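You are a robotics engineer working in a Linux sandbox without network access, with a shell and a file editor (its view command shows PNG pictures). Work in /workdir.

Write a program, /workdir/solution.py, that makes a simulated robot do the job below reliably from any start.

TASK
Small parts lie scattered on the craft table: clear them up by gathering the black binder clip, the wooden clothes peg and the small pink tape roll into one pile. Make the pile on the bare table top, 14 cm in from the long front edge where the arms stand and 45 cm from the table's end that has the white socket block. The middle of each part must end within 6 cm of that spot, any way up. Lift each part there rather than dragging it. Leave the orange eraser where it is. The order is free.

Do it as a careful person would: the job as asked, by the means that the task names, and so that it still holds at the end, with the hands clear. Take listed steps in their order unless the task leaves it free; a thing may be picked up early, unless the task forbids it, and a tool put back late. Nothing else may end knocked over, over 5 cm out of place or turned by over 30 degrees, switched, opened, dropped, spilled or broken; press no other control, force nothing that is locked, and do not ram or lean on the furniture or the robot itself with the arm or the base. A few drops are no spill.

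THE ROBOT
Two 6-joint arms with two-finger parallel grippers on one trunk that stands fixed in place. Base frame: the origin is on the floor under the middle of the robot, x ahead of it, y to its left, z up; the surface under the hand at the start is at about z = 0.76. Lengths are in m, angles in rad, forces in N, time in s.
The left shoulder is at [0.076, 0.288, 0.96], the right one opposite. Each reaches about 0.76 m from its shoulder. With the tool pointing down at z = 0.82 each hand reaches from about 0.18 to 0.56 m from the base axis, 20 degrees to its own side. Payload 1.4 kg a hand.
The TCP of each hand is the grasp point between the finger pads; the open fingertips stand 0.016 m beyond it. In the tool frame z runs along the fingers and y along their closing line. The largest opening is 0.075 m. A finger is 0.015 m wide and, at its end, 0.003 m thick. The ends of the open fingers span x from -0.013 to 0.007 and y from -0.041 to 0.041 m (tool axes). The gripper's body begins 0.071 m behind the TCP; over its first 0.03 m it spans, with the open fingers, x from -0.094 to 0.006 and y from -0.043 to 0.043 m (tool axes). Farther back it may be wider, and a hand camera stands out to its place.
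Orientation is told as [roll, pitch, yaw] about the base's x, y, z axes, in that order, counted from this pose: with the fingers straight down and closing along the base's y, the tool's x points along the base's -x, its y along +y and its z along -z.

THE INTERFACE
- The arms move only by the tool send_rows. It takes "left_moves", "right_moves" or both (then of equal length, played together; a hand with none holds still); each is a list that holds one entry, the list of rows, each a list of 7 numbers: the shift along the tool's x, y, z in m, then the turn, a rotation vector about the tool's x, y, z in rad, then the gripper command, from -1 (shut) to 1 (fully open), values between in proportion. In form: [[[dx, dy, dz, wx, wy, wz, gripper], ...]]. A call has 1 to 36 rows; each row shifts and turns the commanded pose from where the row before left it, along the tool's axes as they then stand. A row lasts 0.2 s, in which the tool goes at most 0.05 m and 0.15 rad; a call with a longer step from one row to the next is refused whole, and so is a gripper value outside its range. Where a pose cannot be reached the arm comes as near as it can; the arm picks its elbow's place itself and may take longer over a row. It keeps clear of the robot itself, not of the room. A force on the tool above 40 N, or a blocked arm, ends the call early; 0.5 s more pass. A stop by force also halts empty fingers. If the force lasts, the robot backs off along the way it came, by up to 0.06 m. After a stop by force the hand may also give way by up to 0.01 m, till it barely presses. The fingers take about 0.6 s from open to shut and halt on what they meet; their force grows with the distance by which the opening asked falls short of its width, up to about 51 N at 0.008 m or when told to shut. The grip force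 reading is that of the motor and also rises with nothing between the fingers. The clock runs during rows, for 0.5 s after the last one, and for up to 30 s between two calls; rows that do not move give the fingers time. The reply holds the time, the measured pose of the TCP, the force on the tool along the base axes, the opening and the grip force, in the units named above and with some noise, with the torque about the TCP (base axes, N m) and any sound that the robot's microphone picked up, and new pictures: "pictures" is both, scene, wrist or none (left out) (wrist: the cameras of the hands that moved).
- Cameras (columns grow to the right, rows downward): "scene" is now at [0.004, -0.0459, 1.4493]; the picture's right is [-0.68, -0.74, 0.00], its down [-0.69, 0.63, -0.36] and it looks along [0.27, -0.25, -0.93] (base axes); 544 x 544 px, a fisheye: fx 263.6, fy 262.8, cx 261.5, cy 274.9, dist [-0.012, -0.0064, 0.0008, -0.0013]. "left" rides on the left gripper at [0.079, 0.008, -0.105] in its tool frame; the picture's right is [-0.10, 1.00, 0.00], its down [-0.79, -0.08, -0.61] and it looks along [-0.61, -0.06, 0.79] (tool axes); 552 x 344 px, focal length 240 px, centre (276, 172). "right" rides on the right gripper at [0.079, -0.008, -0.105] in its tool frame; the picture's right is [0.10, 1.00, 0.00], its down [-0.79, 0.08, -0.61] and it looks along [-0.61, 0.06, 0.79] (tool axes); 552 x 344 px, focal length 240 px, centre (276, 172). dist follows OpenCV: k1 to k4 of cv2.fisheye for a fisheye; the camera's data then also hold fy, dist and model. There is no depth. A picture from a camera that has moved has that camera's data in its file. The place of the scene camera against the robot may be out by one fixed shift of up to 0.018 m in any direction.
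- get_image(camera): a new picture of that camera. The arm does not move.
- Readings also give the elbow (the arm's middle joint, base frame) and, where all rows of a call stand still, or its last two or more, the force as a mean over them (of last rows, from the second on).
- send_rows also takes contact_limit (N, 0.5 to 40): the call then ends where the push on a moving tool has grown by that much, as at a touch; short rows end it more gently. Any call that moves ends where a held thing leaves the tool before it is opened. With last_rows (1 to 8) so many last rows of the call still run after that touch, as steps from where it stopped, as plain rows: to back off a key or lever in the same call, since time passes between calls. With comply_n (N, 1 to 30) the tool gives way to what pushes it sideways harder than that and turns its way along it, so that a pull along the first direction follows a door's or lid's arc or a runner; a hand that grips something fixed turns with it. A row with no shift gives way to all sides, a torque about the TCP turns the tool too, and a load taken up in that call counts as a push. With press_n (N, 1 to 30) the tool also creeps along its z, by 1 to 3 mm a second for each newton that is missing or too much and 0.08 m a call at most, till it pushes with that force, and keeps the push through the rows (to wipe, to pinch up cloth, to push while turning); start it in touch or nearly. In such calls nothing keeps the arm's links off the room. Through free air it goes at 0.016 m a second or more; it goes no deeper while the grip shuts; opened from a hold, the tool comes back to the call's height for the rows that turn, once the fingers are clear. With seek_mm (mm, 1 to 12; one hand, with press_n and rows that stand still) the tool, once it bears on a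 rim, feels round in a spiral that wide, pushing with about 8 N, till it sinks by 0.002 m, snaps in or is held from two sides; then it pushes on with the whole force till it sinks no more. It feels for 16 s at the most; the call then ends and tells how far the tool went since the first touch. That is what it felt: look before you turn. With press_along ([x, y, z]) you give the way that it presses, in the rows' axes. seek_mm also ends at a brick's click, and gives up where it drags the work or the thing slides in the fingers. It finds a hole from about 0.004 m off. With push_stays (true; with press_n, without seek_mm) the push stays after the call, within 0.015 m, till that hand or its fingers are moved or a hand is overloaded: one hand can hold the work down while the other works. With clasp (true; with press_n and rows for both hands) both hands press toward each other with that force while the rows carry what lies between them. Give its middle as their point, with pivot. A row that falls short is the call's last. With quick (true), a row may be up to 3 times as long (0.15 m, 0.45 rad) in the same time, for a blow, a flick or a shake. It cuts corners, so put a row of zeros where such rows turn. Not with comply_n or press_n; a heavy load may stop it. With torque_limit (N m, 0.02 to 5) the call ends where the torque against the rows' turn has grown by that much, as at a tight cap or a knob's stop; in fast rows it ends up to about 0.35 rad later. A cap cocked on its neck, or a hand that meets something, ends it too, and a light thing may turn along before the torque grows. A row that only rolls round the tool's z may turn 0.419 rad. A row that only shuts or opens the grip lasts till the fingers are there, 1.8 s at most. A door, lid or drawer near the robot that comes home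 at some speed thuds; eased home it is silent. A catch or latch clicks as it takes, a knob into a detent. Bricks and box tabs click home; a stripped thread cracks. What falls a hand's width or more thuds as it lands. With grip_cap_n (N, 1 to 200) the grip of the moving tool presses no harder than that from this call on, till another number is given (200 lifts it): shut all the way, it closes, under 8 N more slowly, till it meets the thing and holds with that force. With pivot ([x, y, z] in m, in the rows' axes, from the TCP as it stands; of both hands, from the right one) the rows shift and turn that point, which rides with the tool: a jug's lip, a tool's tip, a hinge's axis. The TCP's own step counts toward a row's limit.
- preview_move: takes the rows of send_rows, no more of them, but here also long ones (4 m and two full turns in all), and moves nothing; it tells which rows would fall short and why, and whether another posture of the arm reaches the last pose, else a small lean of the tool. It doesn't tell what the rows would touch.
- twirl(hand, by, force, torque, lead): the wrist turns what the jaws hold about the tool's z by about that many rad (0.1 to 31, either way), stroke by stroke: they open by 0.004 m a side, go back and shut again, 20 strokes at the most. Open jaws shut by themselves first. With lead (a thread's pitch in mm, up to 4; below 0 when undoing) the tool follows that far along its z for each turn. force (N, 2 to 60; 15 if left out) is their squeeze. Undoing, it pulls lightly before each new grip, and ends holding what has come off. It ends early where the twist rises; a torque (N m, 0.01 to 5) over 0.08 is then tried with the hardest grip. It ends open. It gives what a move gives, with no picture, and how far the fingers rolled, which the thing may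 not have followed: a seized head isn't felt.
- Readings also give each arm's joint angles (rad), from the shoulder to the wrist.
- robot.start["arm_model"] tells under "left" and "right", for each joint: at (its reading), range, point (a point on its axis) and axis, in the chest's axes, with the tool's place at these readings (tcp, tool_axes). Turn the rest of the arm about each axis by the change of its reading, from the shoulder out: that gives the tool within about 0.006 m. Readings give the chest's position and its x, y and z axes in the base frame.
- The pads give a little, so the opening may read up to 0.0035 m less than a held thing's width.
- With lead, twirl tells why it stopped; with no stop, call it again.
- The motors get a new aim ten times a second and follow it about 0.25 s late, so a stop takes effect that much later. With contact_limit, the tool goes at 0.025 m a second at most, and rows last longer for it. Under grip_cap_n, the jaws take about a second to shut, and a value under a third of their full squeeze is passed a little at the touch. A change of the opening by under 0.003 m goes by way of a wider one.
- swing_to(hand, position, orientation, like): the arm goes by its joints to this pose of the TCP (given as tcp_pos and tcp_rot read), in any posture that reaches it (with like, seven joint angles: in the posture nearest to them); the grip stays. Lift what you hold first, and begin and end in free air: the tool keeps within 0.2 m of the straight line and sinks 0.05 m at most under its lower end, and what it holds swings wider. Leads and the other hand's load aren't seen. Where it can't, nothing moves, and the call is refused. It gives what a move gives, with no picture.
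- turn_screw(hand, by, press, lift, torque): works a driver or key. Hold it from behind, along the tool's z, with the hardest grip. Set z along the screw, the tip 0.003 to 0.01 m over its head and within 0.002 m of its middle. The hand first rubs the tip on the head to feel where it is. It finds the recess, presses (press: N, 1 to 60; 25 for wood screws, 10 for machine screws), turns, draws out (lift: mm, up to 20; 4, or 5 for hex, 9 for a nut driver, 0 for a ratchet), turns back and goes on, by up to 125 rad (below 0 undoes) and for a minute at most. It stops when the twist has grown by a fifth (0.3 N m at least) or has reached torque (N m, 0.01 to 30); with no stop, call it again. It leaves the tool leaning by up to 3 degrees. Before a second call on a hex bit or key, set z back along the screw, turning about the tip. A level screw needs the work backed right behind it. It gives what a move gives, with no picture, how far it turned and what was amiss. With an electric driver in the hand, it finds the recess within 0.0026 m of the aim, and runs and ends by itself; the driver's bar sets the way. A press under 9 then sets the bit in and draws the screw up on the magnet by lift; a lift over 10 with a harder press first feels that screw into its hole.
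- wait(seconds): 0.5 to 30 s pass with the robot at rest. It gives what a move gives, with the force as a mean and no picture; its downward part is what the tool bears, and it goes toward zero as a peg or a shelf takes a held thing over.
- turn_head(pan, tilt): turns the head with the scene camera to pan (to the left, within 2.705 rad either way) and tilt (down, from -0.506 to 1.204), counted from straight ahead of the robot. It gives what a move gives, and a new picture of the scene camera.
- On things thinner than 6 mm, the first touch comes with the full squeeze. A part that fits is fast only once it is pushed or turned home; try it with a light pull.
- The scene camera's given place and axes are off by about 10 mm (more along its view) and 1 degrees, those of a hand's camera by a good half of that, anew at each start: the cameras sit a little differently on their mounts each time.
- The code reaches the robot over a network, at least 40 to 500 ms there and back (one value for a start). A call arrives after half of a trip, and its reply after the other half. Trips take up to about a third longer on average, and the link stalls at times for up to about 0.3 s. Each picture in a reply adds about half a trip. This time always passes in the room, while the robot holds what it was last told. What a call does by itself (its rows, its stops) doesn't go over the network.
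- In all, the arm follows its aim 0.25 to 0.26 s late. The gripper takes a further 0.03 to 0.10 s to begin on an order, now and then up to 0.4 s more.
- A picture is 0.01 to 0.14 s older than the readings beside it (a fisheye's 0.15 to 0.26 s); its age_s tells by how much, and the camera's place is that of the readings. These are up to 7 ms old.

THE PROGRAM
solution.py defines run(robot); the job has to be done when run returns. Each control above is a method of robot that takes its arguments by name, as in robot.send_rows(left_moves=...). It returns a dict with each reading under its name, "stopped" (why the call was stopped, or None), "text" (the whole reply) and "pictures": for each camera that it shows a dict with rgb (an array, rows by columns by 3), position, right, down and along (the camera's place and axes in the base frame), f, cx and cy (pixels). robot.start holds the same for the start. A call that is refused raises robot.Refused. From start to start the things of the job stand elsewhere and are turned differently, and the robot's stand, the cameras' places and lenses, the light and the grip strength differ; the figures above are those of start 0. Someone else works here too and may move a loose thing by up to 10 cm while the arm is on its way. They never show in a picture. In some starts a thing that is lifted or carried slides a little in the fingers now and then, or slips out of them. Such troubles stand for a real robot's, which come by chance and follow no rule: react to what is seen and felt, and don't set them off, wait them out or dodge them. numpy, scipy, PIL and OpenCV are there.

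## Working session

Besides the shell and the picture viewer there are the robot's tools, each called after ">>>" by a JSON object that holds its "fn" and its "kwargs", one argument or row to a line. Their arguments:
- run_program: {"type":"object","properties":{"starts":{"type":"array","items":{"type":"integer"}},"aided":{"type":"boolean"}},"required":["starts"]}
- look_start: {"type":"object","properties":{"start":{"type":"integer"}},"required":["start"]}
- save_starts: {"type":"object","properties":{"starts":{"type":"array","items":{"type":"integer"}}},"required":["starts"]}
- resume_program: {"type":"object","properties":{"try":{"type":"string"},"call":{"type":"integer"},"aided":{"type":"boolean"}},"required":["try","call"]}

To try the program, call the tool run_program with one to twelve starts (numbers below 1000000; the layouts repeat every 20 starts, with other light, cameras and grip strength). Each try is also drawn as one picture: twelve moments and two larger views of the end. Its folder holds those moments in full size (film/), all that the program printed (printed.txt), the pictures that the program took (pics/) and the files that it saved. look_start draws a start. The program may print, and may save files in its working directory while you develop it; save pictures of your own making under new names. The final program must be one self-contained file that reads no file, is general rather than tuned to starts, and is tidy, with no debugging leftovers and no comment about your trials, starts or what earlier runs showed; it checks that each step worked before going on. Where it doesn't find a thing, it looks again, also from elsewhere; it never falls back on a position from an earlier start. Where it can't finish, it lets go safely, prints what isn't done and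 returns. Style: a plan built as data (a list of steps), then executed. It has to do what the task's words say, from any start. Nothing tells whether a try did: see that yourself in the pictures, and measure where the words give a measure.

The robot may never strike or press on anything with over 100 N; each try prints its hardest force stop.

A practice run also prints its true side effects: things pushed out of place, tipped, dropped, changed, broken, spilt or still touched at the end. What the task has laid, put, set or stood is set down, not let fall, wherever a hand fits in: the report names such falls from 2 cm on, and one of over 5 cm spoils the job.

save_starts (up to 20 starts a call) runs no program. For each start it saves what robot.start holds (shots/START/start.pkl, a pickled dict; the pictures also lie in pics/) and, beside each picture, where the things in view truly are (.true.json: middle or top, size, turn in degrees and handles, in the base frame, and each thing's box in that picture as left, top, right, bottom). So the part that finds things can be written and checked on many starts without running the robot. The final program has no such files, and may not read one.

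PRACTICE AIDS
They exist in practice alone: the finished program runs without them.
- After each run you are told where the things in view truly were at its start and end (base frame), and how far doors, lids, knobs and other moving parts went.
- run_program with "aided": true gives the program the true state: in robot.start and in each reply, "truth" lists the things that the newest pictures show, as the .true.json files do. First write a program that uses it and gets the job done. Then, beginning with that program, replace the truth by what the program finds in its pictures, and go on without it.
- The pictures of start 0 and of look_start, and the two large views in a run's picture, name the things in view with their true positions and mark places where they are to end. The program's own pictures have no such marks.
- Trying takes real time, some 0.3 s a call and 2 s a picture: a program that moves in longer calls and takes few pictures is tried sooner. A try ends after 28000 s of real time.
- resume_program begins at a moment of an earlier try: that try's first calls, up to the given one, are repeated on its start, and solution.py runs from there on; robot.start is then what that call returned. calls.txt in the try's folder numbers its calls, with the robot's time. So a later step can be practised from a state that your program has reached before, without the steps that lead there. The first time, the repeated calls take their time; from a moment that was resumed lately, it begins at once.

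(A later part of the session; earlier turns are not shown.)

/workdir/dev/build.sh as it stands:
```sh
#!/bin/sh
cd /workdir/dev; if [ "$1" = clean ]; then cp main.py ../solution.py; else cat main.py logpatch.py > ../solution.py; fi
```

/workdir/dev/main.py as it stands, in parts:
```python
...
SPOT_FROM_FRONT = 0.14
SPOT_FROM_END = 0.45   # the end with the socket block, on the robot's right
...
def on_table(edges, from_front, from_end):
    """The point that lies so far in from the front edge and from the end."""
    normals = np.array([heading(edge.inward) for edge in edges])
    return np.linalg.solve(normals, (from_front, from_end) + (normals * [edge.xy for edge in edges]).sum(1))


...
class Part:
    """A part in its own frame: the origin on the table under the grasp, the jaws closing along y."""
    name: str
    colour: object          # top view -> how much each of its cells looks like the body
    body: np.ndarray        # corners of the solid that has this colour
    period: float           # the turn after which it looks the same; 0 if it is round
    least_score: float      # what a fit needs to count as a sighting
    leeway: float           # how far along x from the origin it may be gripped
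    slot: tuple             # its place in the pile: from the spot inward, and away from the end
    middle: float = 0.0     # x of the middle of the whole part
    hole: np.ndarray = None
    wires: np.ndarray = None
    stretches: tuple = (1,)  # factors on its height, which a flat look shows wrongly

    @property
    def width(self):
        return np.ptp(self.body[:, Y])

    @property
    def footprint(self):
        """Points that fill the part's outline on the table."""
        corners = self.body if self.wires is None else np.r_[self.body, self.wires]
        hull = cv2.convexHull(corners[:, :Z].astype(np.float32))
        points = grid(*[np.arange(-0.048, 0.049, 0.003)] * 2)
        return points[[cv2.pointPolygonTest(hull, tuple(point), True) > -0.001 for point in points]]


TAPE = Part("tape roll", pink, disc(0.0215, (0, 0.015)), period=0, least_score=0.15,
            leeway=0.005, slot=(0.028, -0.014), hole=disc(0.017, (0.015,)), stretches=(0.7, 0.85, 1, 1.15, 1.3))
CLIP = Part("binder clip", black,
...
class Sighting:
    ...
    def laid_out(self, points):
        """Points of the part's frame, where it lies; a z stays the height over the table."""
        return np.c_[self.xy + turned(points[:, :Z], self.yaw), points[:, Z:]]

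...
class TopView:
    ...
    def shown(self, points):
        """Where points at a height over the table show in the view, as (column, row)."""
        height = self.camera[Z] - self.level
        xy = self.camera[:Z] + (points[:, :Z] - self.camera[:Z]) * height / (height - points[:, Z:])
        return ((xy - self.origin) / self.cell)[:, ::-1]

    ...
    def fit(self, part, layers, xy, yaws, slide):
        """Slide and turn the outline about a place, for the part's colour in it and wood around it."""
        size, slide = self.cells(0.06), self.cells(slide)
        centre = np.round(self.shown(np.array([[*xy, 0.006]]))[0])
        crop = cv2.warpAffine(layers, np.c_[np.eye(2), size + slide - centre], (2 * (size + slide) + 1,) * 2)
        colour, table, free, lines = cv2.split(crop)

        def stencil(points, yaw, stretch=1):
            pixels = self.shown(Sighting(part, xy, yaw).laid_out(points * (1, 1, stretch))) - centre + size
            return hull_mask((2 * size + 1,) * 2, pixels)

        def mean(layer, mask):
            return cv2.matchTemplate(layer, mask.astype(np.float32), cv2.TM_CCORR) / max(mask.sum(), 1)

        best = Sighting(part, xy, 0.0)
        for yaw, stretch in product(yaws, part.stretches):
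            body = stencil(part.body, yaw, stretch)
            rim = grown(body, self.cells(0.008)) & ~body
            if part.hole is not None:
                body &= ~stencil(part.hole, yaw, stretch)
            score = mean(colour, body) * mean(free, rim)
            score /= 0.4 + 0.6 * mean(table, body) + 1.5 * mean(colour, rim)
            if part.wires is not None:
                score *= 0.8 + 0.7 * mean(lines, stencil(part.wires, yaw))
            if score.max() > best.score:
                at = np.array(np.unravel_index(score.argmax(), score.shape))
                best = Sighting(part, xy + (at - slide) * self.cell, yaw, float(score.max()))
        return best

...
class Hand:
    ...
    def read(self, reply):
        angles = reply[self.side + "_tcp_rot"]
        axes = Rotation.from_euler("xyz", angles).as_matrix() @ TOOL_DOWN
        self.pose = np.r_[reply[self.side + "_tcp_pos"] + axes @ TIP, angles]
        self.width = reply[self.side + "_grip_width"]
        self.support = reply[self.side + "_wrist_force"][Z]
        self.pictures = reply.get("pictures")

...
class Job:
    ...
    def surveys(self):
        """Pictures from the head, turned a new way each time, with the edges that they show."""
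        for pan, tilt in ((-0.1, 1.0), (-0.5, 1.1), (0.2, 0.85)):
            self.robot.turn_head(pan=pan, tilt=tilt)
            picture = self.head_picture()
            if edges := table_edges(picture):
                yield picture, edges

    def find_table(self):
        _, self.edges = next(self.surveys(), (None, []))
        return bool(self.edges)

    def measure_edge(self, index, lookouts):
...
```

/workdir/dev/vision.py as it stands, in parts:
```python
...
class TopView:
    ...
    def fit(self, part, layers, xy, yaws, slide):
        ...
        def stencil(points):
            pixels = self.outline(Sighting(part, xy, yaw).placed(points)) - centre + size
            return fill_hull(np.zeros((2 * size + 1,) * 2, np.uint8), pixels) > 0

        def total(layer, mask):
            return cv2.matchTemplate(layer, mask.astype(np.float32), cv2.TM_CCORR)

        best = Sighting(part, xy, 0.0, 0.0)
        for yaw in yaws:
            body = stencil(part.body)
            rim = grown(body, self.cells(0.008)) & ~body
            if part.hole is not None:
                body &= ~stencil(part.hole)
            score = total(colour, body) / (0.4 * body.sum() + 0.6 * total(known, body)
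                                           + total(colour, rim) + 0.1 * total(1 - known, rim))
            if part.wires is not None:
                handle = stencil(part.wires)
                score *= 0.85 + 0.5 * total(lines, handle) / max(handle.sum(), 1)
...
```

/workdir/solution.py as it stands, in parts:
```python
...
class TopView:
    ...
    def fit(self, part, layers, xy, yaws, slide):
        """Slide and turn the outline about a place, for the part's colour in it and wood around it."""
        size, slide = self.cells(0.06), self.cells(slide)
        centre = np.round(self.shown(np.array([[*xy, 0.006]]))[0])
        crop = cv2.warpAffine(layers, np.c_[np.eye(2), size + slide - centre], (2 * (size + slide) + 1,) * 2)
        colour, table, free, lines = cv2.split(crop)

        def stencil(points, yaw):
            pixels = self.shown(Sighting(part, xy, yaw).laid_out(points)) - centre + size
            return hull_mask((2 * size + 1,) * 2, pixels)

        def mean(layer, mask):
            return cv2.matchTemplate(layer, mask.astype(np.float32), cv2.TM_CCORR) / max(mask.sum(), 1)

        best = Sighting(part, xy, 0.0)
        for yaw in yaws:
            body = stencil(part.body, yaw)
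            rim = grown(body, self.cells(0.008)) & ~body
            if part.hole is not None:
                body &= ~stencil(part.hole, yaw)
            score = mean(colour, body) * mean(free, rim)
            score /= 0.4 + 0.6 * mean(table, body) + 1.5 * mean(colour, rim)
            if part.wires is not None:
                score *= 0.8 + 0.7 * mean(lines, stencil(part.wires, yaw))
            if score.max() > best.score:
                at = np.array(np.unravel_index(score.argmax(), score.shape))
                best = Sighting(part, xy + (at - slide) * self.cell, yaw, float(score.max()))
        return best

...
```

```bash
cd /workdir && cat dev/logpatch.py && cat dev/res.py && cat dev/t10.py && cat dev/tr.py && cat dev/vw.py && ls runs
```

```text
# ================= dev logging
import pickle as _pk, time as _tm
np.set_printoptions(precision=3, suppress=True, linewidth=220)
_LOG, _TH, _VIEWS, _T = [], {}, [], [0.0]
_NAMES = {'tape roll': 'paper tape roll', 'binder clip': 'binder clip', 'clothes peg': 'clothes peg'}
def _p(*a):
    print('%6.1f' % _T[0], *a, file=open('out.txt', 'a'))
class _Robot:
    def __init__(s, r):
        s._r = r; s.start = r.start; s.Refused = r.Refused
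        for t in r.start.get('truth', []): _TH[t['name']] = t
    def __getattr__(s, name):
        def call(**kw):
            o = getattr(s._r, name)(**kw)
            _T[0] = o.get('time', _T[0])
            for t in o.get('truth', []): _TH[t['name']] = t
            _LOG.append((name, kw, {k: v for k, v in o.items() if k != 'pictures'}))
            if o.get('stopped') or 'out of reach' in o['text']: _p('   !!', o.get('stopped'), o['text'].split('head pan')[-1].split('\n')[1:])
            return o
        return call
def _true(part):
    t = _TH.get(_NAMES[part.name])
    if t is None: return None
    c = np.array(t['centre'][:2]); y = np.radians(t['yaw'])
    if part is CLIP: y += np.pi / 2; c = c - 0.016 * heading(y)
    return Sighting(part, c, y)
def _fmt(r):
    if isinstance(r, Sighting): return '<%s %s %.0f s%.2f>' % (r.part.name, r.xy, np.degrees(r.yaw), r.score)
    if isinstance(r, Grasp): return '<%s %s %s o%.3f>' % (r.hand.side, r.pose[:3], np.degrees(r.pose[3:]).round(), r.opening)
    if isinstance(r, Edge): return '<edge %s %.1f>' % (r.xy, np.degrees(r.inward))
    if isinstance(r, Part): return r.name
    if isinstance(r, Hand): return r.side
    if isinstance(r, (TopView, dict, list)) or isinstance(r, tuple) and isinstance(r[0], dict): return '..'
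    return str(r)
def _trace(cls, name, after=None):
    f = getattr(cls, name)
    def g(self, *a, **k):
        if cls is Job: _p('>', name, *map(_fmt, a))
        r = f(self, *a, **k)
        _p('<' if cls is Job else '   ', name, *map(_fmt, a), '->', _fmt(r), after(self, r, *a) if after else '')
        return r
    setattr(cls, name, g)
def _goal():
    t = _TH.get('front table edge')
    return t and np.array(t['top'][:2]) + (0.005, -0.4)
for _n in ('search', 'line_up', 'straddle', 'carry', 'gather', 'check_pile', 'let_go'): _trace(Job, _n)
for _n in ('correct_spot', 'measure_spot'): _trace(Job, _n, lambda j, r, *a: ('spot', j.spot, 'goal', _goal()))
_trace(Hand, 'calibrate', lambda h, r: h.mount)
_trace(Job, 'look_at_pile', lambda j, r: r[1])
_trace(Job, 'piled', lambda j, r, *a: [p.name for p in r])
_trace(Hand, 'touch_down', lambda h, r: (h.side, h.pose[:3], 'aim', h.aim[:2], h.width))
_trace(Hand, 'hover', lambda h, r, *a: (h.side, h.pose[:3], np.degrees(h.pose[3:]).round()))
_trace(TopView, 'find_edge')
_init, _find, _set = TopView.__init__, TopView.find, TopView.set_table
def _init2(s, picture, centre, reach, cell, level, edges):
    s.rec = dict(t=_T[0], pic=picture, centre=np.array(centre), reach=reach, cell=cell, level=level, edges0=list((e.xy, e.inward) for e in edges), th=dict(_TH), found=[], call=len(_LOG) - 1)
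    _VIEWS.append(s.rec); _p('    view', len(_VIEWS) - 1)
    _init(s, picture, centre, reach, cell, level, edges)
def _set2(s, edges):
    s.rec['edges'] = [(e.xy, e.inward) for e in edges]; _set(s, edges)
def _find2(s, part):
    r = _find(s, part); T = _true(part)
    s.rec['found'].append((part.name, r and (r.xy, r.yaw, r.score)))
    _p('    find', part.name, _fmt(r), 'true', _fmt(T), 'err', r and T and ((r.xy - T.xy) * 1000).round())
    return r
TopView.__init__, TopView.find, TopView.set_table = _init2, _find2, _set2
_run = run
def run(robot):
    t0 = _tm.process_time()
    try: _run(_Robot(robot))
    finally:
        _pk.dump((_LOG, _VIEWS), open('log2.pkl', 'wb'))
        print('cpu', round(_tm.process_time() - t0), 'robot time', _T[0], 'calls', len(_LOG), 'views', len(_VIEWS), 'goal', _goal())
import pickle,sys,glob,re,numpy as np
np.set_printoptions(precision=0,suppress=True,linewidth=200)
N=('paper tape roll','binder clip','clothes peg');A=[]
for d in sorted(sum((glob.glob('/workdir/runs/'+p) for p in sys.argv[1:]),[])):
    L,V=pickle.load(open(d+'/log2.pkl','rb'));TH={}
    for n,kw,o in L:
        for t in o.get('truth',[]): TH[t['name']]=t
    g=np.array(TH['front table edge']['top'][:2])+(0.005,-0.4)
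    P=np.array([TH[n]['centre'][:2] for n in N])-g;txt=open(d+'/out.txt').read()
    m=re.search(r"< measure_spot -> (\w+) \('spot', array\(\[(.*?)\]",txt);s=np.array([float(x) for x in m.group(2).split(',')])-g
    print(d[14:],m.group(1),'spot err',s*1000,'parts',*(P*1000),'r',np.linalg.norm(P,axis=1)*1000,'carries',txt.count('> carry'),'straddles',txt.count('> straddle'),'slips',txt.count('left the tool;')//2,'search',txt.count('> search'),'t',L[-1][2]['time'])
    A.append(np.r_[s,P.ravel()]*1000)
print('mean',np.mean(A,0),'sd',np.std(A,0))
import pickle,glob,re
from main import *
from sc import truth
np.set_printoptions(precision=0,suppress=True,linewidth=200)
# sensitivity of the tape fit at touch to a pitch error about the fingertips
for run,ts in(('008_start21',(76,)),('008_start22',None),('008_start27',(61.7,96.9,114.9,150.9)),('008_start31',(75.2,))):
    L,V=pickle.load(open('/workdir/runs/%s/log2.pkl'%run,'rb'))
    if ts is None: ts=[r['t'] for r in V if r['reach']==0.09][1:2]
    for t in ts:
        r=min(V,key=lambda r:abs(r['t']-t));o=L[r['call']][2];a=o['right_tcp_rot'];R=Rotation.from_euler('xyz',a).as_matrix()@TOOL_DOWN;tip=o['right_tcp_pos']+R@TIP
        for st in((1,),(0.7,0.85,1,1.15,1.3)):
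            TAPE.stretches=st;out=[]
            for d in(-6,-3,0,3,6):
                Q=Rotation.from_rotvec(R[:,1]*np.radians(d)).as_matrix();p=dict(r['pic']);p['position']=tip+Q@(p['position']-tip)
                for k in('right','down','along'):p[k]=Q@p[k]
                s=TopView(p,r['centre'],0.09,0.001,tip[2],[Edge(*e) for e in r['edges']]).find(TAPE)
                out.append('%+3.0f/%.2f'%(turned(s.xy-tip[:2],-a[2])[0]*1000,s.score) if s else ' none   ')
            print(run,t,'lean %.0f'%np.degrees(-a[1]),len(st),*out)
import pickle,sys,numpy as np
L,V=pickle.load(open('/workdir/runs/%s/log2.pkl'%sys.argv[1],'rb'))
t0,t1=(float(x) for x in sys.argv[2:4]) if len(sys.argv)>2 else (0,1e9)
side=sys.argv[4] if len(sys.argv)>4 else None
for i,(n,kw,o) in enumerate(L):
    if not t0<=o.get('time',-1)<=t1: continue
    s=side or ('left' if 'left_moves' in kw else 'right')
    print(i+1,n,o['time'],s,o[s+'_tcp_pos'],o[s+'_tcp_rot'],o[s+'_grip_width'],o[s+'_wrist_force'],[(t['name'][-4:],np.round(t['centre'],3).tolist(),t.get('yaw')) for t in o.get('truth',[]) if t['name'] in('paper tape roll','binder clip','clothes peg')],o['stopped'] or '')
import sys,pickle
from main import *
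import vt
from t5d import draw
def rebuild(r):
    v=TopView(r['pic'],r['centre'],r['reach'],r['cell'],r['level'],[Edge(*e) for e in r['edges']]);return v
def panel(r,label,size=344):
    v=rebuild(r);P={p.name:p for p in PARTS}
    im=draw(v,r['pic'],[(Sighting(P[n],*f),(0,255,0)) for n,f in r['found'] if f],size)[:,:size]
    raw=cv2.resize(r['pic']['rgb'],(552,344));a=np.zeros((344,size,3),np.uint8);a[:im.shape[0],:im.shape[1]]=im
    a=np.hstack([raw,a]).copy();cv2.putText(a,label,(3,14),0,0.5,(255,0,0),1);return a
if __name__=='__main__':
    A=[]
    for arg in sys.argv[1:]:
        run,ts=arg.split(':');V=pickle.load(open('/workdir/runs/%s/log2.pkl'%run,'rb'))[1]
        for t in ts.split(','):
            r=min(V,key=lambda r:abs(r['t']-float(t)));A.append(panel(r,'%s %.1f %s'%(run,r['t'],[round(f[2],2) for n,f in r['found'] if f])))
    vt.grid(A,2)
002_start1
003_start0
004_start1
004_start2
005_start1
005_start2
005_start3
005_start9
006_start10
006_start11
006_start12
006_start14
006_start18
006_start19
006_start20
006_start4
006_start5
006_start6
006_start7
006_start8
007_start21
007_start22
008_start21
008_start22
008_start23
008_start24
008_start25
008_start26
008_start27
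008_start28
008_start29
008_start30
008_start31
008_start32
```

```bash
cd /workdir/dev && cp main.py main_v3a.py && python - <<'E'
s=open('main.py').read()
def rep(a,b):
    global s
    assert s.count(a)==1,(a,s.count(a)); s=s.replace(a,b)
rep("""    stretches: tuple = (1,)  # factors on its height, which a flat look shows wrongly
""","")
rep(", stretches=(0.7, 0.85, 1, 1.15, 1.3))",")")
rep("""        def stencil(points, yaw, stretch=1):
            pixels = self.shown(Sighting(part, xy, yaw).laid_out(points * (1, 1, stretch))) - centre + size""","""        def stencil(points, yaw):
            pixels = self.shown(Sighting(part, xy, yaw).laid_out(points)) - centre + size""")
rep("""        for yaw, stretch in product(yaws, part.stretches):
            body = stencil(part.body, yaw, stretch)""","""        for yaw in yaws:
            body = stencil(part.body, yaw)""")
rep("stencil(part.hole, yaw, stretch)","stencil(part.hole, yaw)")
rep("""        _, self.edges = next(self.surveys(), (None, []))
        return bool(self.edges)
""","""        for _, self.edges in self.surveys():
            self.spot = on_table(self.edges, SPOT_FROM_FRONT, SPOT_FROM_END)
            return True
        return False
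""")
open('main.py','w').write(s)
E
sh build.sh && python -c "import sys; sys.path.insert(0,'/workdir'); import solution" && echo ok
```

```text
ok
```

>>> {"fn": "run_program", "kwargs": {
  "starts": [21,27,31,33,34,35,36,37,38,39,40,41],
  "aided": true
}}

```text
start 21: the program ran to its end; ended at 256 s after 137 calls; force stops 0; side effects: none; picture: runs/009_start21/film.png
truly, at the start (base frame, m): paper tape roll middle [0.621, -0.031, 0.767], turned -108.0 degrees; front table edge top [0.515, 0.4, 0.76], turned -90.0 degrees; binder clip middle [0.536, -0.27, 0.768], turned -137.0 degrees; clothes peg middle [0.455, 0.105, 0.764], turned 54.0 degrees; sponge middle [0.71, -0.17, 0.776]; eraser middle [0.595, 0.14, 0.765], turned -90.0 degrees; paint rag middle [0.715, -0.335, 0.762], its own corners [[0.645, -0.273, 0.76], [0.644, -0.28, 0.762], [0.648, -0.279, 0.764], [0.652, -0.275, 0.765]], 27% lying open; mixing saucer middle [0.725, -0.04, 0.768], turned -90.0 degrees
truly, at the end (base frame, m): paper tape roll middle [0.54, -0.032, 0.767], turned -114.0 degrees; front table edge top [0.515, 0.4, 0.76], turned -90.0 degrees; binder clip middle [0.483, -0.033, 0.768], turned -87.0 degrees; clothes peg middle [0.522, 0.01, 0.764], turned -1.0 degrees
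truly, parts that move: small spray bottle trigger turns from 0 (shut) to 20 (open) degrees: -0 at the start, -0 to -0 on the way, -0 at the end; heat tool switch slides from 0 (shut) to 12 (open) mm: 0 at the start, 0 to 0 on the way, 0 at the end
done: calibrate the hand cameras
done: find the table
done: measure the spot for the pile
done: begin the pile with the tape roll
done: check the spot from the head
done: have the tape roll in the pile
done: have the binder clip in the pile
done: have the clothes peg in the pile
done: check the pile
done: take the hands clear
cpu 21 robot time 255.6 calls 137 views 36 goal [0.52 0.  ]

start 27: the program ran to its end; ended at 208 s after 109 calls; force stops 0; side effects: none; picture: runs/009_start27/film.png
truly, at the start (base frame, m): paper tape roll middle [0.563, -0.111, 0.767], turned -8.0 degrees; front table edge top [0.515, 0.45, 0.76], turned -90.0 degrees; binder clip middle [0.472, -0.181, 0.768], turned -122.0 degrees; clothes peg middle [0.499, 0.211, 0.764], turned -17.0 degrees; eraser middle [0.595, 0.19, 0.765], turned -90.0 degrees; sponge middle [0.71, -0.12, 0.776]
truly, at the end (base frame, m): paper tape roll middle [0.556, 0.05, 0.767], turned -28.0 degrees; front table edge top [0.515, 0.45, 0.76], turned -90.0 degrees; binder clip middle [0.486, 0.047, 0.768], turned -86.0 degrees; clothes peg middle [0.523, 0.095, 0.764], turned 2.0 degrees
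truly, parts that move: small spray bottle trigger turns from 0 (shut) to 20 (open) degrees: -0 at the start, -0 to -0 on the way, -0 at the end
done: calibrate the hand cameras
done: find the table
done: measure the spot for the pile
done: begin the pile with the tape roll
done: check the spot from the head
done: have the tape roll in the pile
done: have the binder clip in the pile
done: have the clothes peg in the pile
done: check the pile
done: take the hands clear
cpu 17 robot time 207.4 calls 109 views 25 goal [0.52 0.05]

start 31: the program ran to its end; ended at 234 s after 122 calls; force stops 0; side effects: none; picture: runs/009_start31/film.png
truly, at the start (base frame, m): paper tape roll middle [0.523, -0.055, 0.767], turned 36.0 degrees; front table edge top [0.415, 0.4, 0.76], turned -90.0 degrees; binder clip middle [0.426, -0.19, 0.768], turned 30.0 degrees; clothes peg middle [0.408, 0.271, 0.764], turned -109.0 degrees; eraser middle [0.495, 0.14, 0.765], turned -90.0 degrees; brush cap middle [0.6, 0.093, 0.768], turned 10.0 degrees; sponge middle [0.61, -0.17, 0.776]; mixing saucer middle [0.625, -0.04, 0.768], turned -90.0 degrees; water brush middle [0.662, 0.322, 0.769], turned -89.0 degrees; scrap paper middle [0.741, 0.158, 0.763], its own corners [[0.64, 0.237, 0.763], [0.627, 0.098, 0.763], [0.843, 0.079, 0.763], [0.855, 0.218, 0.763]], 100% lying open; paint rag middle [0.615, -0.335, 0.762], its own corners [[0.545, -0.273, 0.76], [0.544, -0.28, 0.762], [0.548, -0.279, 0.764], [0.552, -0.275, 0.765]], 27% lying open
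truly, at the end (base frame, m): paper tape roll middle [0.446, -0.021, 0.767], turned -29.0 degrees; front table edge top [0.415, 0.4, 0.76], turned -90.0 degrees; binder clip middle [0.393, -0.023, 0.768], turned 90.0 degrees; clothes peg middle [0.412, 0.026, 0.764], turned -178.0 degrees; paint rag middle [0.615, -0.335, 0.762], its own corners [[0.545, -0.273, 0.76], [0.544, -0.28, 0.762], [0.548, -0.279, 0.764], [0.552, -0.275, 0.765]], 27% lying open; eraser middle [0.495, 0.14, 0.765], turned -90.0 degrees
truly, parts that move: small spray bottle trigger turns from 0 (shut) to 20 (open) degrees: -0 at the start, -0 to -0 on the way, -0 at the end; heat tool switch slides from 0 (shut) to 12 (open) mm: 0 at the start, 0 to 0 on the way, 0 at the end
done: calibrate the hand cameras
done: find the table
done: measure the spot for the pile
done: begin the pile with the tape roll
done: check the spot from the head
done: have the tape roll in the pile
done: have the binder clip in the pile
done: have the clothes peg in the pile
done: check the pile
done: take the hands clear
cpu 17 robot time 233.8 calls 122 views 30 goal [0.42 0.  ]

start 33: the program ran to its end; ended at 248 s after 115 calls; force stops 0; side effects: none; picture: runs/009_start33/film.png
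truly, at the start (base frame, m): paper tape roll middle [0.544, -0.203, 0.767], turned 144.0 degrees; front table edge top [0.465, 0.4, 0.76], turned -90.0 degrees; binder clip middle [0.451, -0.29, 0.768], turned 74.0 degrees; clothes peg middle [0.437, 0.113, 0.764], turned 141.0 degrees; eraser middle [0.545, 0.14, 0.765], turned -90.0 degrees; sponge middle [0.66, -0.17, 0.776]; paint rag middle [0.665, -0.335, 0.762], its own corners [[0.595, -0.273, 0.76], [0.594, -0.28, 0.762], [0.598, -0.279, 0.764], [0.602, -0.275, 0.765]], 27% lying open; mixing saucer middle [0.675, -0.04, 0.768], turned -90.0 degrees; brush cap middle [0.65, 0.093, 0.768], turned 10.0 degrees
truly, at the end (base frame, m): paper tape roll middle [0.499, -0.016, 0.767], turned 101.0 degrees; front table edge top [0.465, 0.4, 0.76], turned -90.0 degrees; binder clip middle [0.443, -0.018, 0.768], turned 88.0 degrees; clothes peg middle [0.47, 0.033, 0.764], turned -179.0 degrees; eraser middle [0.545, 0.14, 0.765], turned -90.0 degrees; paint rag middle [0.665, -0.335, 0.762], its own corners [[0.595, -0.273, 0.76], [0.594, -0.28, 0.762], [0.598, -0.279, 0.764], [0.602, -0.275, 0.765]], 27% lying open
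truly, parts that move: small spray bottle trigger turns from 0 (shut) to 20 (open) degrees: -0 at the start, -0 to -0 on the way, -0 at the end; heat tool switch slides from 0 (shut) to 12 (open) mm: 0 at the start, 0 to 0 on the way, 0 at the end
done: calibrate the hand cameras
done: find the table
done: measure the spot for the pile
done: begin the pile with the tape roll
done: check the spot from the head
done: have the tape roll in the pile
done: have the binder clip in the pile
done: have the clothes peg in the pile
done: check the pile
done: take the hands clear
cpu 19 robot time 247.9 calls 115 views 29 goal [0.47 0.  ]

start 34: the program ran to its end; ended at 171 s after 97 calls; force stops 0; side effects: none; picture: runs/009_start34/film.png
truly, at the start (base frame, m): paper tape roll middle [0.522, -0.084, 0.767], turned -136.0 degrees; front table edge top [0.415, 0.35, 0.76], turned -90.0 degrees; binder clip middle [0.339, -0.207, 0.768], turned -96.0 degrees; clothes peg middle [0.435, 0.209, 0.764], turned -61.0 degrees; eraser middle [0.495, 0.09, 0.765], turned -90.0 degrees; brush cap middle [0.6, 0.043, 0.768], turned 10.0 degrees; sponge middle [0.61, -0.22, 0.776]; mixing saucer middle [0.625, -0.09, 0.768], turned -90.0 degrees; paint rag middle [0.615, -0.385, 0.762], its own corners [[0.545, -0.323, 0.76], [0.544, -0.33, 0.762], [0.548, -0.329, 0.764], [0.552, -0.325, 0.765]], 27% lying open; water brush middle [0.662, 0.272, 0.769], turned -89.0 degrees
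truly, at the end (base frame, m): paper tape roll middle [0.452, -0.057, 0.767], turned -160.0 degrees; front table edge top [0.415, 0.35, 0.76], turned -90.0 degrees; binder clip middle [0.389, -0.069, 0.768], turned -85.0 degrees; clothes peg middle [0.413, -0.02, 0.764], turned 1.0 degrees; paint rag middle [0.615, -0.385, 0.762], its own corners [[0.545, -0.323, 0.76], [0.544, -0.33, 0.762], [0.548, -0.329, 0.764], [0.552, -0.325, 0.765]], 27% lying open; sponge middle [0.61, -0.22, 0.776]
truly, parts that move: small spray bottle trigger turns from 0 (shut) to 20 (open) degrees: -0 at the start, -0 to -0 on the way, -0 at the end; heat tool switch slides from 0 (shut) to 12 (open) mm: 0 at the start, 0 to 0 on the way, 0 at the end
done: calibrate the hand cameras
done: find the table
done: measure the spot for the pile
done: begin the pile with the tape roll
done: check the spot from the head
done: have the tape roll in the pile
done: have the binder clip in the pile
done: have the clothes peg in the pile
done: check the pile
done: take the hands clear
cpu 14 robot time 171.3 calls 97 views 23 goal [ 0.42 -0.05]

start 35: the program ran to its end; ended at 210 s after 117 calls; force stops 0; side effects: none; picture: runs/009_start35/film.png
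truly, at the start (base frame, m): paper tape roll middle [0.521, -0.093, 0.767], turned -62.0 degrees; front table edge top [0.465, 0.4, 0.76], turned -90.0 degrees; binder clip middle [0.481, -0.175, 0.768], turned -130.0 degrees; clothes peg middle [0.438, 0.283, 0.764], turned -171.0 degrees; eraser middle [0.545, 0.14, 0.765], turned -90.0 degrees; sponge middle [0.66, -0.17, 0.776]; mixing saucer middle [0.675, -0.04, 0.768], turned -90.0 degrees; paint rag middle [0.665, -0.335, 0.762], its own corners [[0.595, -0.273, 0.76], [0.594, -0.28, 0.762], [0.598, -0.279, 0.764], [0.602, -0.275, 0.765]], 27% lying open; brush cap middle [0.65, 0.093, 0.768], turned 10.0 degrees
truly, at the end (base frame, m): paper tape roll middle [0.507, -0.01, 0.767], turned -113.0 degrees; front table edge top [0.465, 0.4, 0.76], turned -90.0 degrees; binder clip middle [0.44, -0.01, 0.768], turned -92.0 degrees; clothes peg middle [0.473, 0.034, 0.764], turned 180.0 degrees; eraser middle [0.545, 0.14, 0.765], turned -90.0 degrees
truly, parts that move: small spray bottle trigger turns from 0 (shut) to 20 (open) degrees: -0 at the start, -0 to -0 on the way, -0 at the end; heat tool switch slides from 0 (shut) to 12 (open) mm: 0 at the start, 0 to 0 on the way, 0 at the end
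done: calibrate the hand cameras
done: find the table
done: measure the spot for the pile
done: begin the pile with the tape roll
done: check the spot from the head
done: have the tape roll in the pile
done: have the binder clip in the pile
done: have the clothes peg in the pile
done: check the pile
done: take the hands clear
cpu 18 robot time 209.9 calls 117 views 29 goal [0.47 0.  ]

start 36: the program ran to its end; ended at 209 s after 117 calls; force stops 0; side effects: none; picture: runs/009_start36/film.png
truly, at the start (base frame, m): paper tape roll middle [0.496, -0.174, 0.767], turned 4.0 degrees; front table edge top [0.465, 0.35, 0.76], turned -90.0 degrees; binder clip middle [0.403, -0.26, 0.768], turned -144.0 degrees; clothes peg middle [0.455, 0.191, 0.764], turned 70.0 degrees; eraser middle [0.545, 0.09, 0.765], turned -90.0 degrees; brush cap middle [0.65, 0.043, 0.768], turned 10.0 degrees; mixing saucer middle [0.675, -0.09, 0.768], turned -90.0 degrees
truly, at the end (base frame, m): paper tape roll middle [0.489, -0.069, 0.767], turned -45.0 degrees; front table edge top [0.465, 0.35, 0.76], turned -90.0 degrees; binder clip middle [0.422, -0.072, 0.768], turned -89.0 degrees; clothes peg middle [0.458, -0.025, 0.764], turned 0.0 degrees; paint rag middle [0.665, -0.385, 0.762], its own corners [[0.595, -0.323, 0.76], [0.594, -0.33, 0.762], [0.598, -0.329, 0.764], [0.602, -0.325, 0.765]], 27% lying open
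truly, parts that move: small spray bottle trigger turns from 0 (shut) to 20 (open) degrees: -0 at the start, -0 to -0 on the way, -0 at the end; heat tool switch slides from 0 (shut) to 12 (open) mm: 0 at the start, 0 to 0 on the way, 0 at the end
done: calibrate the hand cameras
done: find the table
done: measure the spot for the pile
done: begin the pile with the tape roll
done: check the spot from the head
done: have the tape roll in the pile
done: have the binder clip in the pile
done: have the clothes peg in the pile
done: check the pile
done: take the hands clear
cpu 19 robot time 208.5 calls 117 views 29 goal [ 0.47 -0.05]

start 37: the program ran to its end; ended at 204 s after 122 calls; force stops 0; side effects: none; picture: runs/009_start37/film.png
truly, at the start (base frame, m): paper tape roll middle [0.483, -0.098, 0.767], turned -84.0 degrees; front table edge top [0.415, 0.4, 0.76], turned -90.0 degrees; binder clip middle [0.417, -0.189, 0.768], turned -48.0 degrees; clothes peg middle [0.378, 0.124, 0.764], turned 111.0 degrees; eraser middle [0.495, 0.14, 0.765], turned -90.0 degrees; sponge middle [0.61, -0.17, 0.776]; mixing saucer middle [0.625, -0.04, 0.768], turned -90.0 degrees; brush cap middle [0.6, 0.093, 0.768], turned 10.0 degrees; paint rag middle [0.615, -0.335, 0.762], its own corners [[0.545, -0.273, 0.76], [0.544, -0.28, 0.762], [0.548, -0.279, 0.764], [0.552, -0.275, 0.765]], 27% lying open; water brush middle [0.662, 0.322, 0.769], turned -89.0 degrees
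truly, at the end (base frame, m): paper tape roll middle [0.447, -0.018, 0.767], turned -149.0 degrees; front table edge top [0.415, 0.4, 0.76], turned -90.0 degrees; binder clip middle [0.389, -0.019, 0.768], turned -91.0 degrees; clothes peg middle [0.421, 0.025, 0.764], turned -177.0 degrees; paint rag middle [0.615, -0.335, 0.762], its own corners [[0.545, -0.273, 0.76], [0.544, -0.28, 0.762], [0.548, -0.279, 0.764], [0.552, -0.275, 0.765]], 27% lying open; eraser middle [0.495, 0.14, 0.765], turned -90.0 degrees
truly, parts that move: small spray bottle trigger turns from 0 (shut) to 20 (open) degrees: -0 at the start, -0 to -0 on the way, -0 at the end; heat tool switch slides from 0 (shut) to 12 (open) mm: 0 at the start, 0 to 0 on the way, 0 at the end
done: calibrate the hand cameras
done: find the table
done: measure the spot for the pile
done: begin the pile with the tape roll
done: check the spot from the head
done: have the tape roll in the pile
done: have the binder clip in the pile
done: have the clothes peg in the pile
done: check the pile
done: take the hands clear
cpu 19 robot time 204.4 calls 122 views 31 goal [0.42 0.  ]

start 38: the program ran to its end; ended at 175 s after 103 calls; force stops 0; side effects: none; picture: runs/009_start38/film.png
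truly, at the start (base frame, m): paper tape roll middle [0.528, -0.095, 0.767], turned -168.0 degrees; front table edge top [0.415, 0.35, 0.76], turned -90.0 degrees; binder clip middle [0.357, -0.198, 0.768], turned -68.0 degrees; clothes peg middle [0.471, 0.192, 0.764], turned -48.0 degrees; sponge middle [0.61, -0.22, 0.776]; mixing saucer middle [0.625, -0.09, 0.768], turned -90.0 degrees; eraser middle [0.495, 0.09, 0.765], turned -90.0 degrees; brush cap middle [0.6, 0.043, 0.768], turned 10.0 degrees; paint rag middle [0.615, -0.385, 0.762], its own corners [[0.545, -0.323, 0.76], [0.544, -0.33, 0.762], [0.548, -0.329, 0.764], [0.552, -0.325, 0.765]], 27% lying open
truly, at the end (base frame, m): paper tape roll middle [0.452, -0.071, 0.767], turned 170.0 degrees; front table edge top [0.415, 0.35, 0.76], turned -90.0 degrees; binder clip middle [0.389, -0.07, 0.768], turned -89.0 degrees; clothes peg middle [0.416, -0.026, 0.764], turned 0.0 degrees; paint rag middle [0.615, -0.385, 0.762], its own corners [[0.545, -0.323, 0.76], [0.544, -0.33, 0.762], [0.548, -0.329, 0.764], [0.552, -0.325, 0.765]], 27% lying open; sponge middle [0.61, -0.22, 0.776]
truly, parts that move: small spray bottle trigger turns from 0 (shut) to 20 (open) degrees: -0 at the start, -0 to -0 on the way, -0 at the end; heat tool switch slides from 0 (shut) to 12 (open) mm: 0 at the start, 0 to 0 on the way, 0 at the end
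done: calibrate the hand cameras
done: find the table
done: measure the spot for the pile
done: begin the pile with the tape roll
done: check the spot from the head
done: have the tape roll in the pile
done: have the binder clip in the pile
done: have the clothes peg in the pile
done: check the pile
done: take the hands clear
cpu 16 robot time 175.4 calls 103 views 27 goal [ 0.42 -0.05]

start 39: the program ran to its end; ended at 233 s after 129 calls; force stops 0; side effects: none; picture: runs/009_start39/film.png
truly, at the start (base frame, m): paper tape roll middle [0.507, -0.122, 0.767], turned -29.0 degrees; front table edge top [0.415, 0.4, 0.76], turned -90.0 degrees; binder clip middle [0.409, -0.298, 0.768], turned 170.0 degrees; clothes peg middle [0.286, 0.091, 0.764], turned 87.0 degrees; eraser middle [0.495, 0.14, 0.765], turned -90.0 degrees; brush cap middle [0.6, 0.093, 0.768], turned 10.0 degrees; sponge middle [0.61, -0.17, 0.776]; mixing saucer middle [0.625, -0.04, 0.768], turned -90.0 degrees; paint rag middle [0.615, -0.335, 0.762], its own corners [[0.545, -0.273, 0.76], [0.544, -0.28, 0.762], [0.548, -0.279, 0.764], [0.552, -0.275, 0.765]], 27% lying open; water brush middle [0.662, 0.322, 0.769], turned -89.0 degrees
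truly, at the end (base frame, m): paper tape roll middle [0.423, -0.017, 0.767], turned -86.0 degrees; front table edge top [0.415, 0.4, 0.76], turned -90.0 degrees; binder clip middle [0.368, -0.017, 0.768], turned 88.0 degrees; clothes peg middle [0.395, 0.032, 0.764], turned -178.0 degrees; paint rag middle [0.615, -0.335, 0.762], its own corners [[0.545, -0.273, 0.76], [0.544, -0.28, 0.762], [0.548, -0.279, 0.764], [0.552, -0.275, 0.765]], 27% lying open; eraser middle [0.495, 0.14, 0.765], turned -90.0 degrees
truly, parts that move: small spray bottle trigger turns from 0 (shut) to 20 (open) degrees: -0 at the start, -0 to -0 on the way, -0 at the end; heat tool switch slides from 0 (shut) to 12 (open) mm: 0 at the start, 0 to 0 on the way, 0 at the end
done: calibrate the hand cameras
done: find the table
done: measure the spot for the pile
done: begin the pile with the tape roll
done: check the spot from the head
done: have the tape roll in the pile
done: have the binder clip in the pile
done: have the clothes peg in the pile
done: check the pile
done: take the hands clear
cpu 18 robot time 232.8 calls 129 views 34 goal [0.42 0.  ]

start 40: the program ran to its end; ended at 217 s after 128 calls; force stops 0; side effects: none; picture: runs/009_start40/film.png
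truly, at the start (base frame, m): paper tape roll middle [0.439, -0.155, 0.767], turned -101.0 degrees; front table edge top [0.415, 0.35, 0.76], turned -90.0 degrees; binder clip middle [0.333, -0.282, 0.768], turned -146.0 degrees; clothes peg middle [0.304, 0.168, 0.764], turned 46.0 degrees; eraser middle [0.495, 0.09, 0.765], turned -90.0 degrees; sponge middle [0.61, -0.22, 0.776]; brush cap middle [0.6, 0.043, 0.768], turned 10.0 degrees; paint rag middle [0.615, -0.385, 0.762], its own corners [[0.545, -0.323, 0.76], [0.544, -0.33, 0.762], [0.548, -0.329, 0.764], [0.552, -0.325, 0.765]], 27% lying open; mixing saucer middle [0.625, -0.09, 0.768], turned -90.0 degrees
truly, at the end (base frame, m): paper tape roll middle [0.447, -0.057, 0.767], turned -163.0 degrees; front table edge top [0.415, 0.35, 0.76], turned -90.0 degrees; binder clip middle [0.389, -0.058, 0.768], turned -88.0 degrees; clothes peg middle [0.42, -0.017, 0.764], turned -2.0 degrees; paint rag middle [0.615, -0.385, 0.762], its own corners [[0.545, -0.323, 0.76], [0.544, -0.33, 0.762], [0.548, -0.329, 0.764], [0.552, -0.325, 0.765]], 27% lying open; sponge middle [0.61, -0.22, 0.776]; eraser middle [0.495, 0.09, 0.765], turned -90.0 degrees
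truly, parts that move: small spray bottle trigger turns from 0 (shut) to 20 (open) degrees: -0 at the start, -0 to -0 on the way, -0 at the end; heat tool switch slides from 0 (shut) to 12 (open) mm: 0 at the start, 0 to 0 on the way, 0 at the end
done: calibrate the hand cameras
done: find the table
done: measure the spot for the pile
done: begin the pile with the tape roll
done: check the spot from the head
done: have the tape roll in the pile
done: have the binder clip in the pile
done: have the clothes peg in the pile
done: check the pile
done: take the hands clear
cpu 19 robot time 216.9 calls 128 views 33 goal [ 0.42 -0.05]

start 41: the program ran to its end; ended at 237 s after 140 calls; force stops 0; side effects: none; picture: runs/009_start41/film.png
truly, at the start (base frame, m): paper tape roll middle [0.621, -0.031, 0.767], turned -108.0 degrees; front table edge top [0.515, 0.4, 0.76], turned -90.0 degrees; binder clip middle [0.536, -0.27, 0.768], turned -137.0 degrees; clothes peg middle [0.455, 0.105, 0.764], turned 54.0 degrees; eraser middle [0.595, 0.14, 0.765], turned -90.0 degrees; sponge middle [0.71, -0.17, 0.776]; paint rag middle [0.715, -0.335, 0.762], its own corners [[0.645, -0.273, 0.76], [0.644, -0.28, 0.762], [0.648, -0.279, 0.764], [0.652, -0.275, 0.765]], 27% lying open; brush cap middle [0.7, 0.093, 0.768], turned 10.0 degrees; mixing saucer middle [0.725, -0.04, 0.768], turned -90.0 degrees
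truly, at the end (base frame, m): paper tape roll middle [0.544, -0.016, 0.767], turned -165.0 degrees; front table edge top [0.515, 0.4, 0.76], turned -90.0 degrees; binder clip middle [0.481, -0.021, 0.768], turned -88.0 degrees; clothes peg middle [0.517, 0.024, 0.764], turned -2.0 degrees
truly, parts that move: small spray bottle trigger turns from 0 (shut) to 20 (open) degrees: -0 at the start, -0 to -0 on the way, -0 at the end; heat tool switch slides from 0 (shut) to 12 (open) mm: 0 at the start, 0 to 0 on the way, 0 at the end
done: calibrate the hand cameras
done: find the table
done: measure the spot for the pile
done: begin the pile with the tape roll
done: check the spot from the head
done: have the tape roll in the pile
done: have the binder clip in the pile
done: have the clothes peg in the pile
done: check the pile
done: take the hands clear
cpu 20 robot time 236.7 calls 140 views 36 goal [0.52 0.  ]
```

```bash
cd /workdir && python dev/res.py '009_*'; for s in 39 21 36; do echo == $s; grep -E "measure_spot|correct_spot" runs/009_start$s/out.txt; done
```

```text
009_start21 True spot err [ 5. -3.] parts [ 20. -32.] [-37. -33.] [ 2. 10.] r [38. 50. 10.] carries 4 straddles 4 slips 0 search 1 t 255.6
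009_start27 True spot err [3. 6.] parts [36.  0.] [-34.  -3.] [ 3. 45.] r [36. 34. 45.] carries 3 straddles 3 slips 0 search 1 t 207.4
009_start31 True spot err [  3. -15.] parts [ 26. -21.] [-27. -23.] [-8. 26.] r [33. 35. 27.] carries 4 straddles 4 slips 0 search 1 t 233.8
009_start33 True spot err [ 2. -6.] parts [ 29. -16.] [-27. -18.] [-0. 33.] r [33. 32. 33.] carries 4 straddles 4 slips 0 search 1 t 247.9
009_start34 True spot err [2. 2.] parts [32. -7.] [-31. -19.] [-7. 30.] r [33. 36. 31.] carries 3 straddles 3 slips 0 search 1 t 171.3
009_start35 True spot err [5. 1.] parts [ 37. -10.] [-30. -10.] [ 3. 34.] r [38. 32. 34.] carries 4 straddles 4 slips 0 search 1 t 209.9
009_start36 True spot err [-1.  4.] parts [ 19. -19.] [-48. -22.] [-12.  25.] r [27. 53. 28.] carries 4 straddles 4 slips 0 search 1 t 208.5
009_start37 True spot err [ 4. -8.] parts [ 27. -18.] [-31. -19.] [ 1. 25.] r [32. 36. 25.] carries 4 straddles 5 slips 0 search 1 t 204.4
009_start38 True spot err [ 2. -5.] parts [ 32. -21.] [-31. -20.] [-4. 24.] r [38. 37. 24.] carries 3 straddles 3 slips 0 search 1 t 175.4
009_start39 True spot err [1. 2.] parts [  3. -17.] [-52. -17.] [-25.  32.] r [17. 55. 41.] carries 4 straddles 4 slips 0 search 1 t 232.8
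009_start40 True spot err [ 2. -3.] parts [27. -7.] [-31.  -8.] [ 0. 33.] r [28. 32. 33.] carries 4 straddles 5 slips 0 search 2 t 216.9
009_start41 True spot err [ 4. -3.] parts [ 24. -16.] [-39. -21.] [-3. 24.] r [29. 44. 24.] carries 4 straddles 4 slips 0 search 1 t 236.7
mean [  3.  -2.  26. -15. -35. -18.  -4.  28.] sd [2. 6. 9. 8. 8. 7. 8. 8.]
== 39
  27.9 > measure_spot
  38.9 < measure_spot -> True ('spot', array([0.421, 0.002]), 'goal', array([0.42, 0.  ]))
  81.9 > correct_spot tape roll
  89.8 < correct_spot tape roll -> True ('spot', array([ 0.394, -0.004]), 'goal', array([0.42, 0.  ]))
== 21
  28.9 > measure_spot
  43.0 < measure_spot -> True ('spot', array([ 0.525, -0.003]), 'goal', array([0.52, 0.  ]))
 105.3 > correct_spot tape roll
 111.8 < correct_spot tape roll -> True ('spot', array([ 0.511, -0.01 ]), 'goal', array([0.52, 0.  ]))
== 36
  27.2 > measure_spot
  37.8 < measure_spot -> True ('spot', array([ 0.469, -0.046]), 'goal', array([ 0.47, -0.05]))
  76.8 > correct_spot tape roll
  82.3 < correct_spot tape roll -> True ('spot', array([ 0.461, -0.06 ]), 'goal', array([ 0.47, -0.05]))
```

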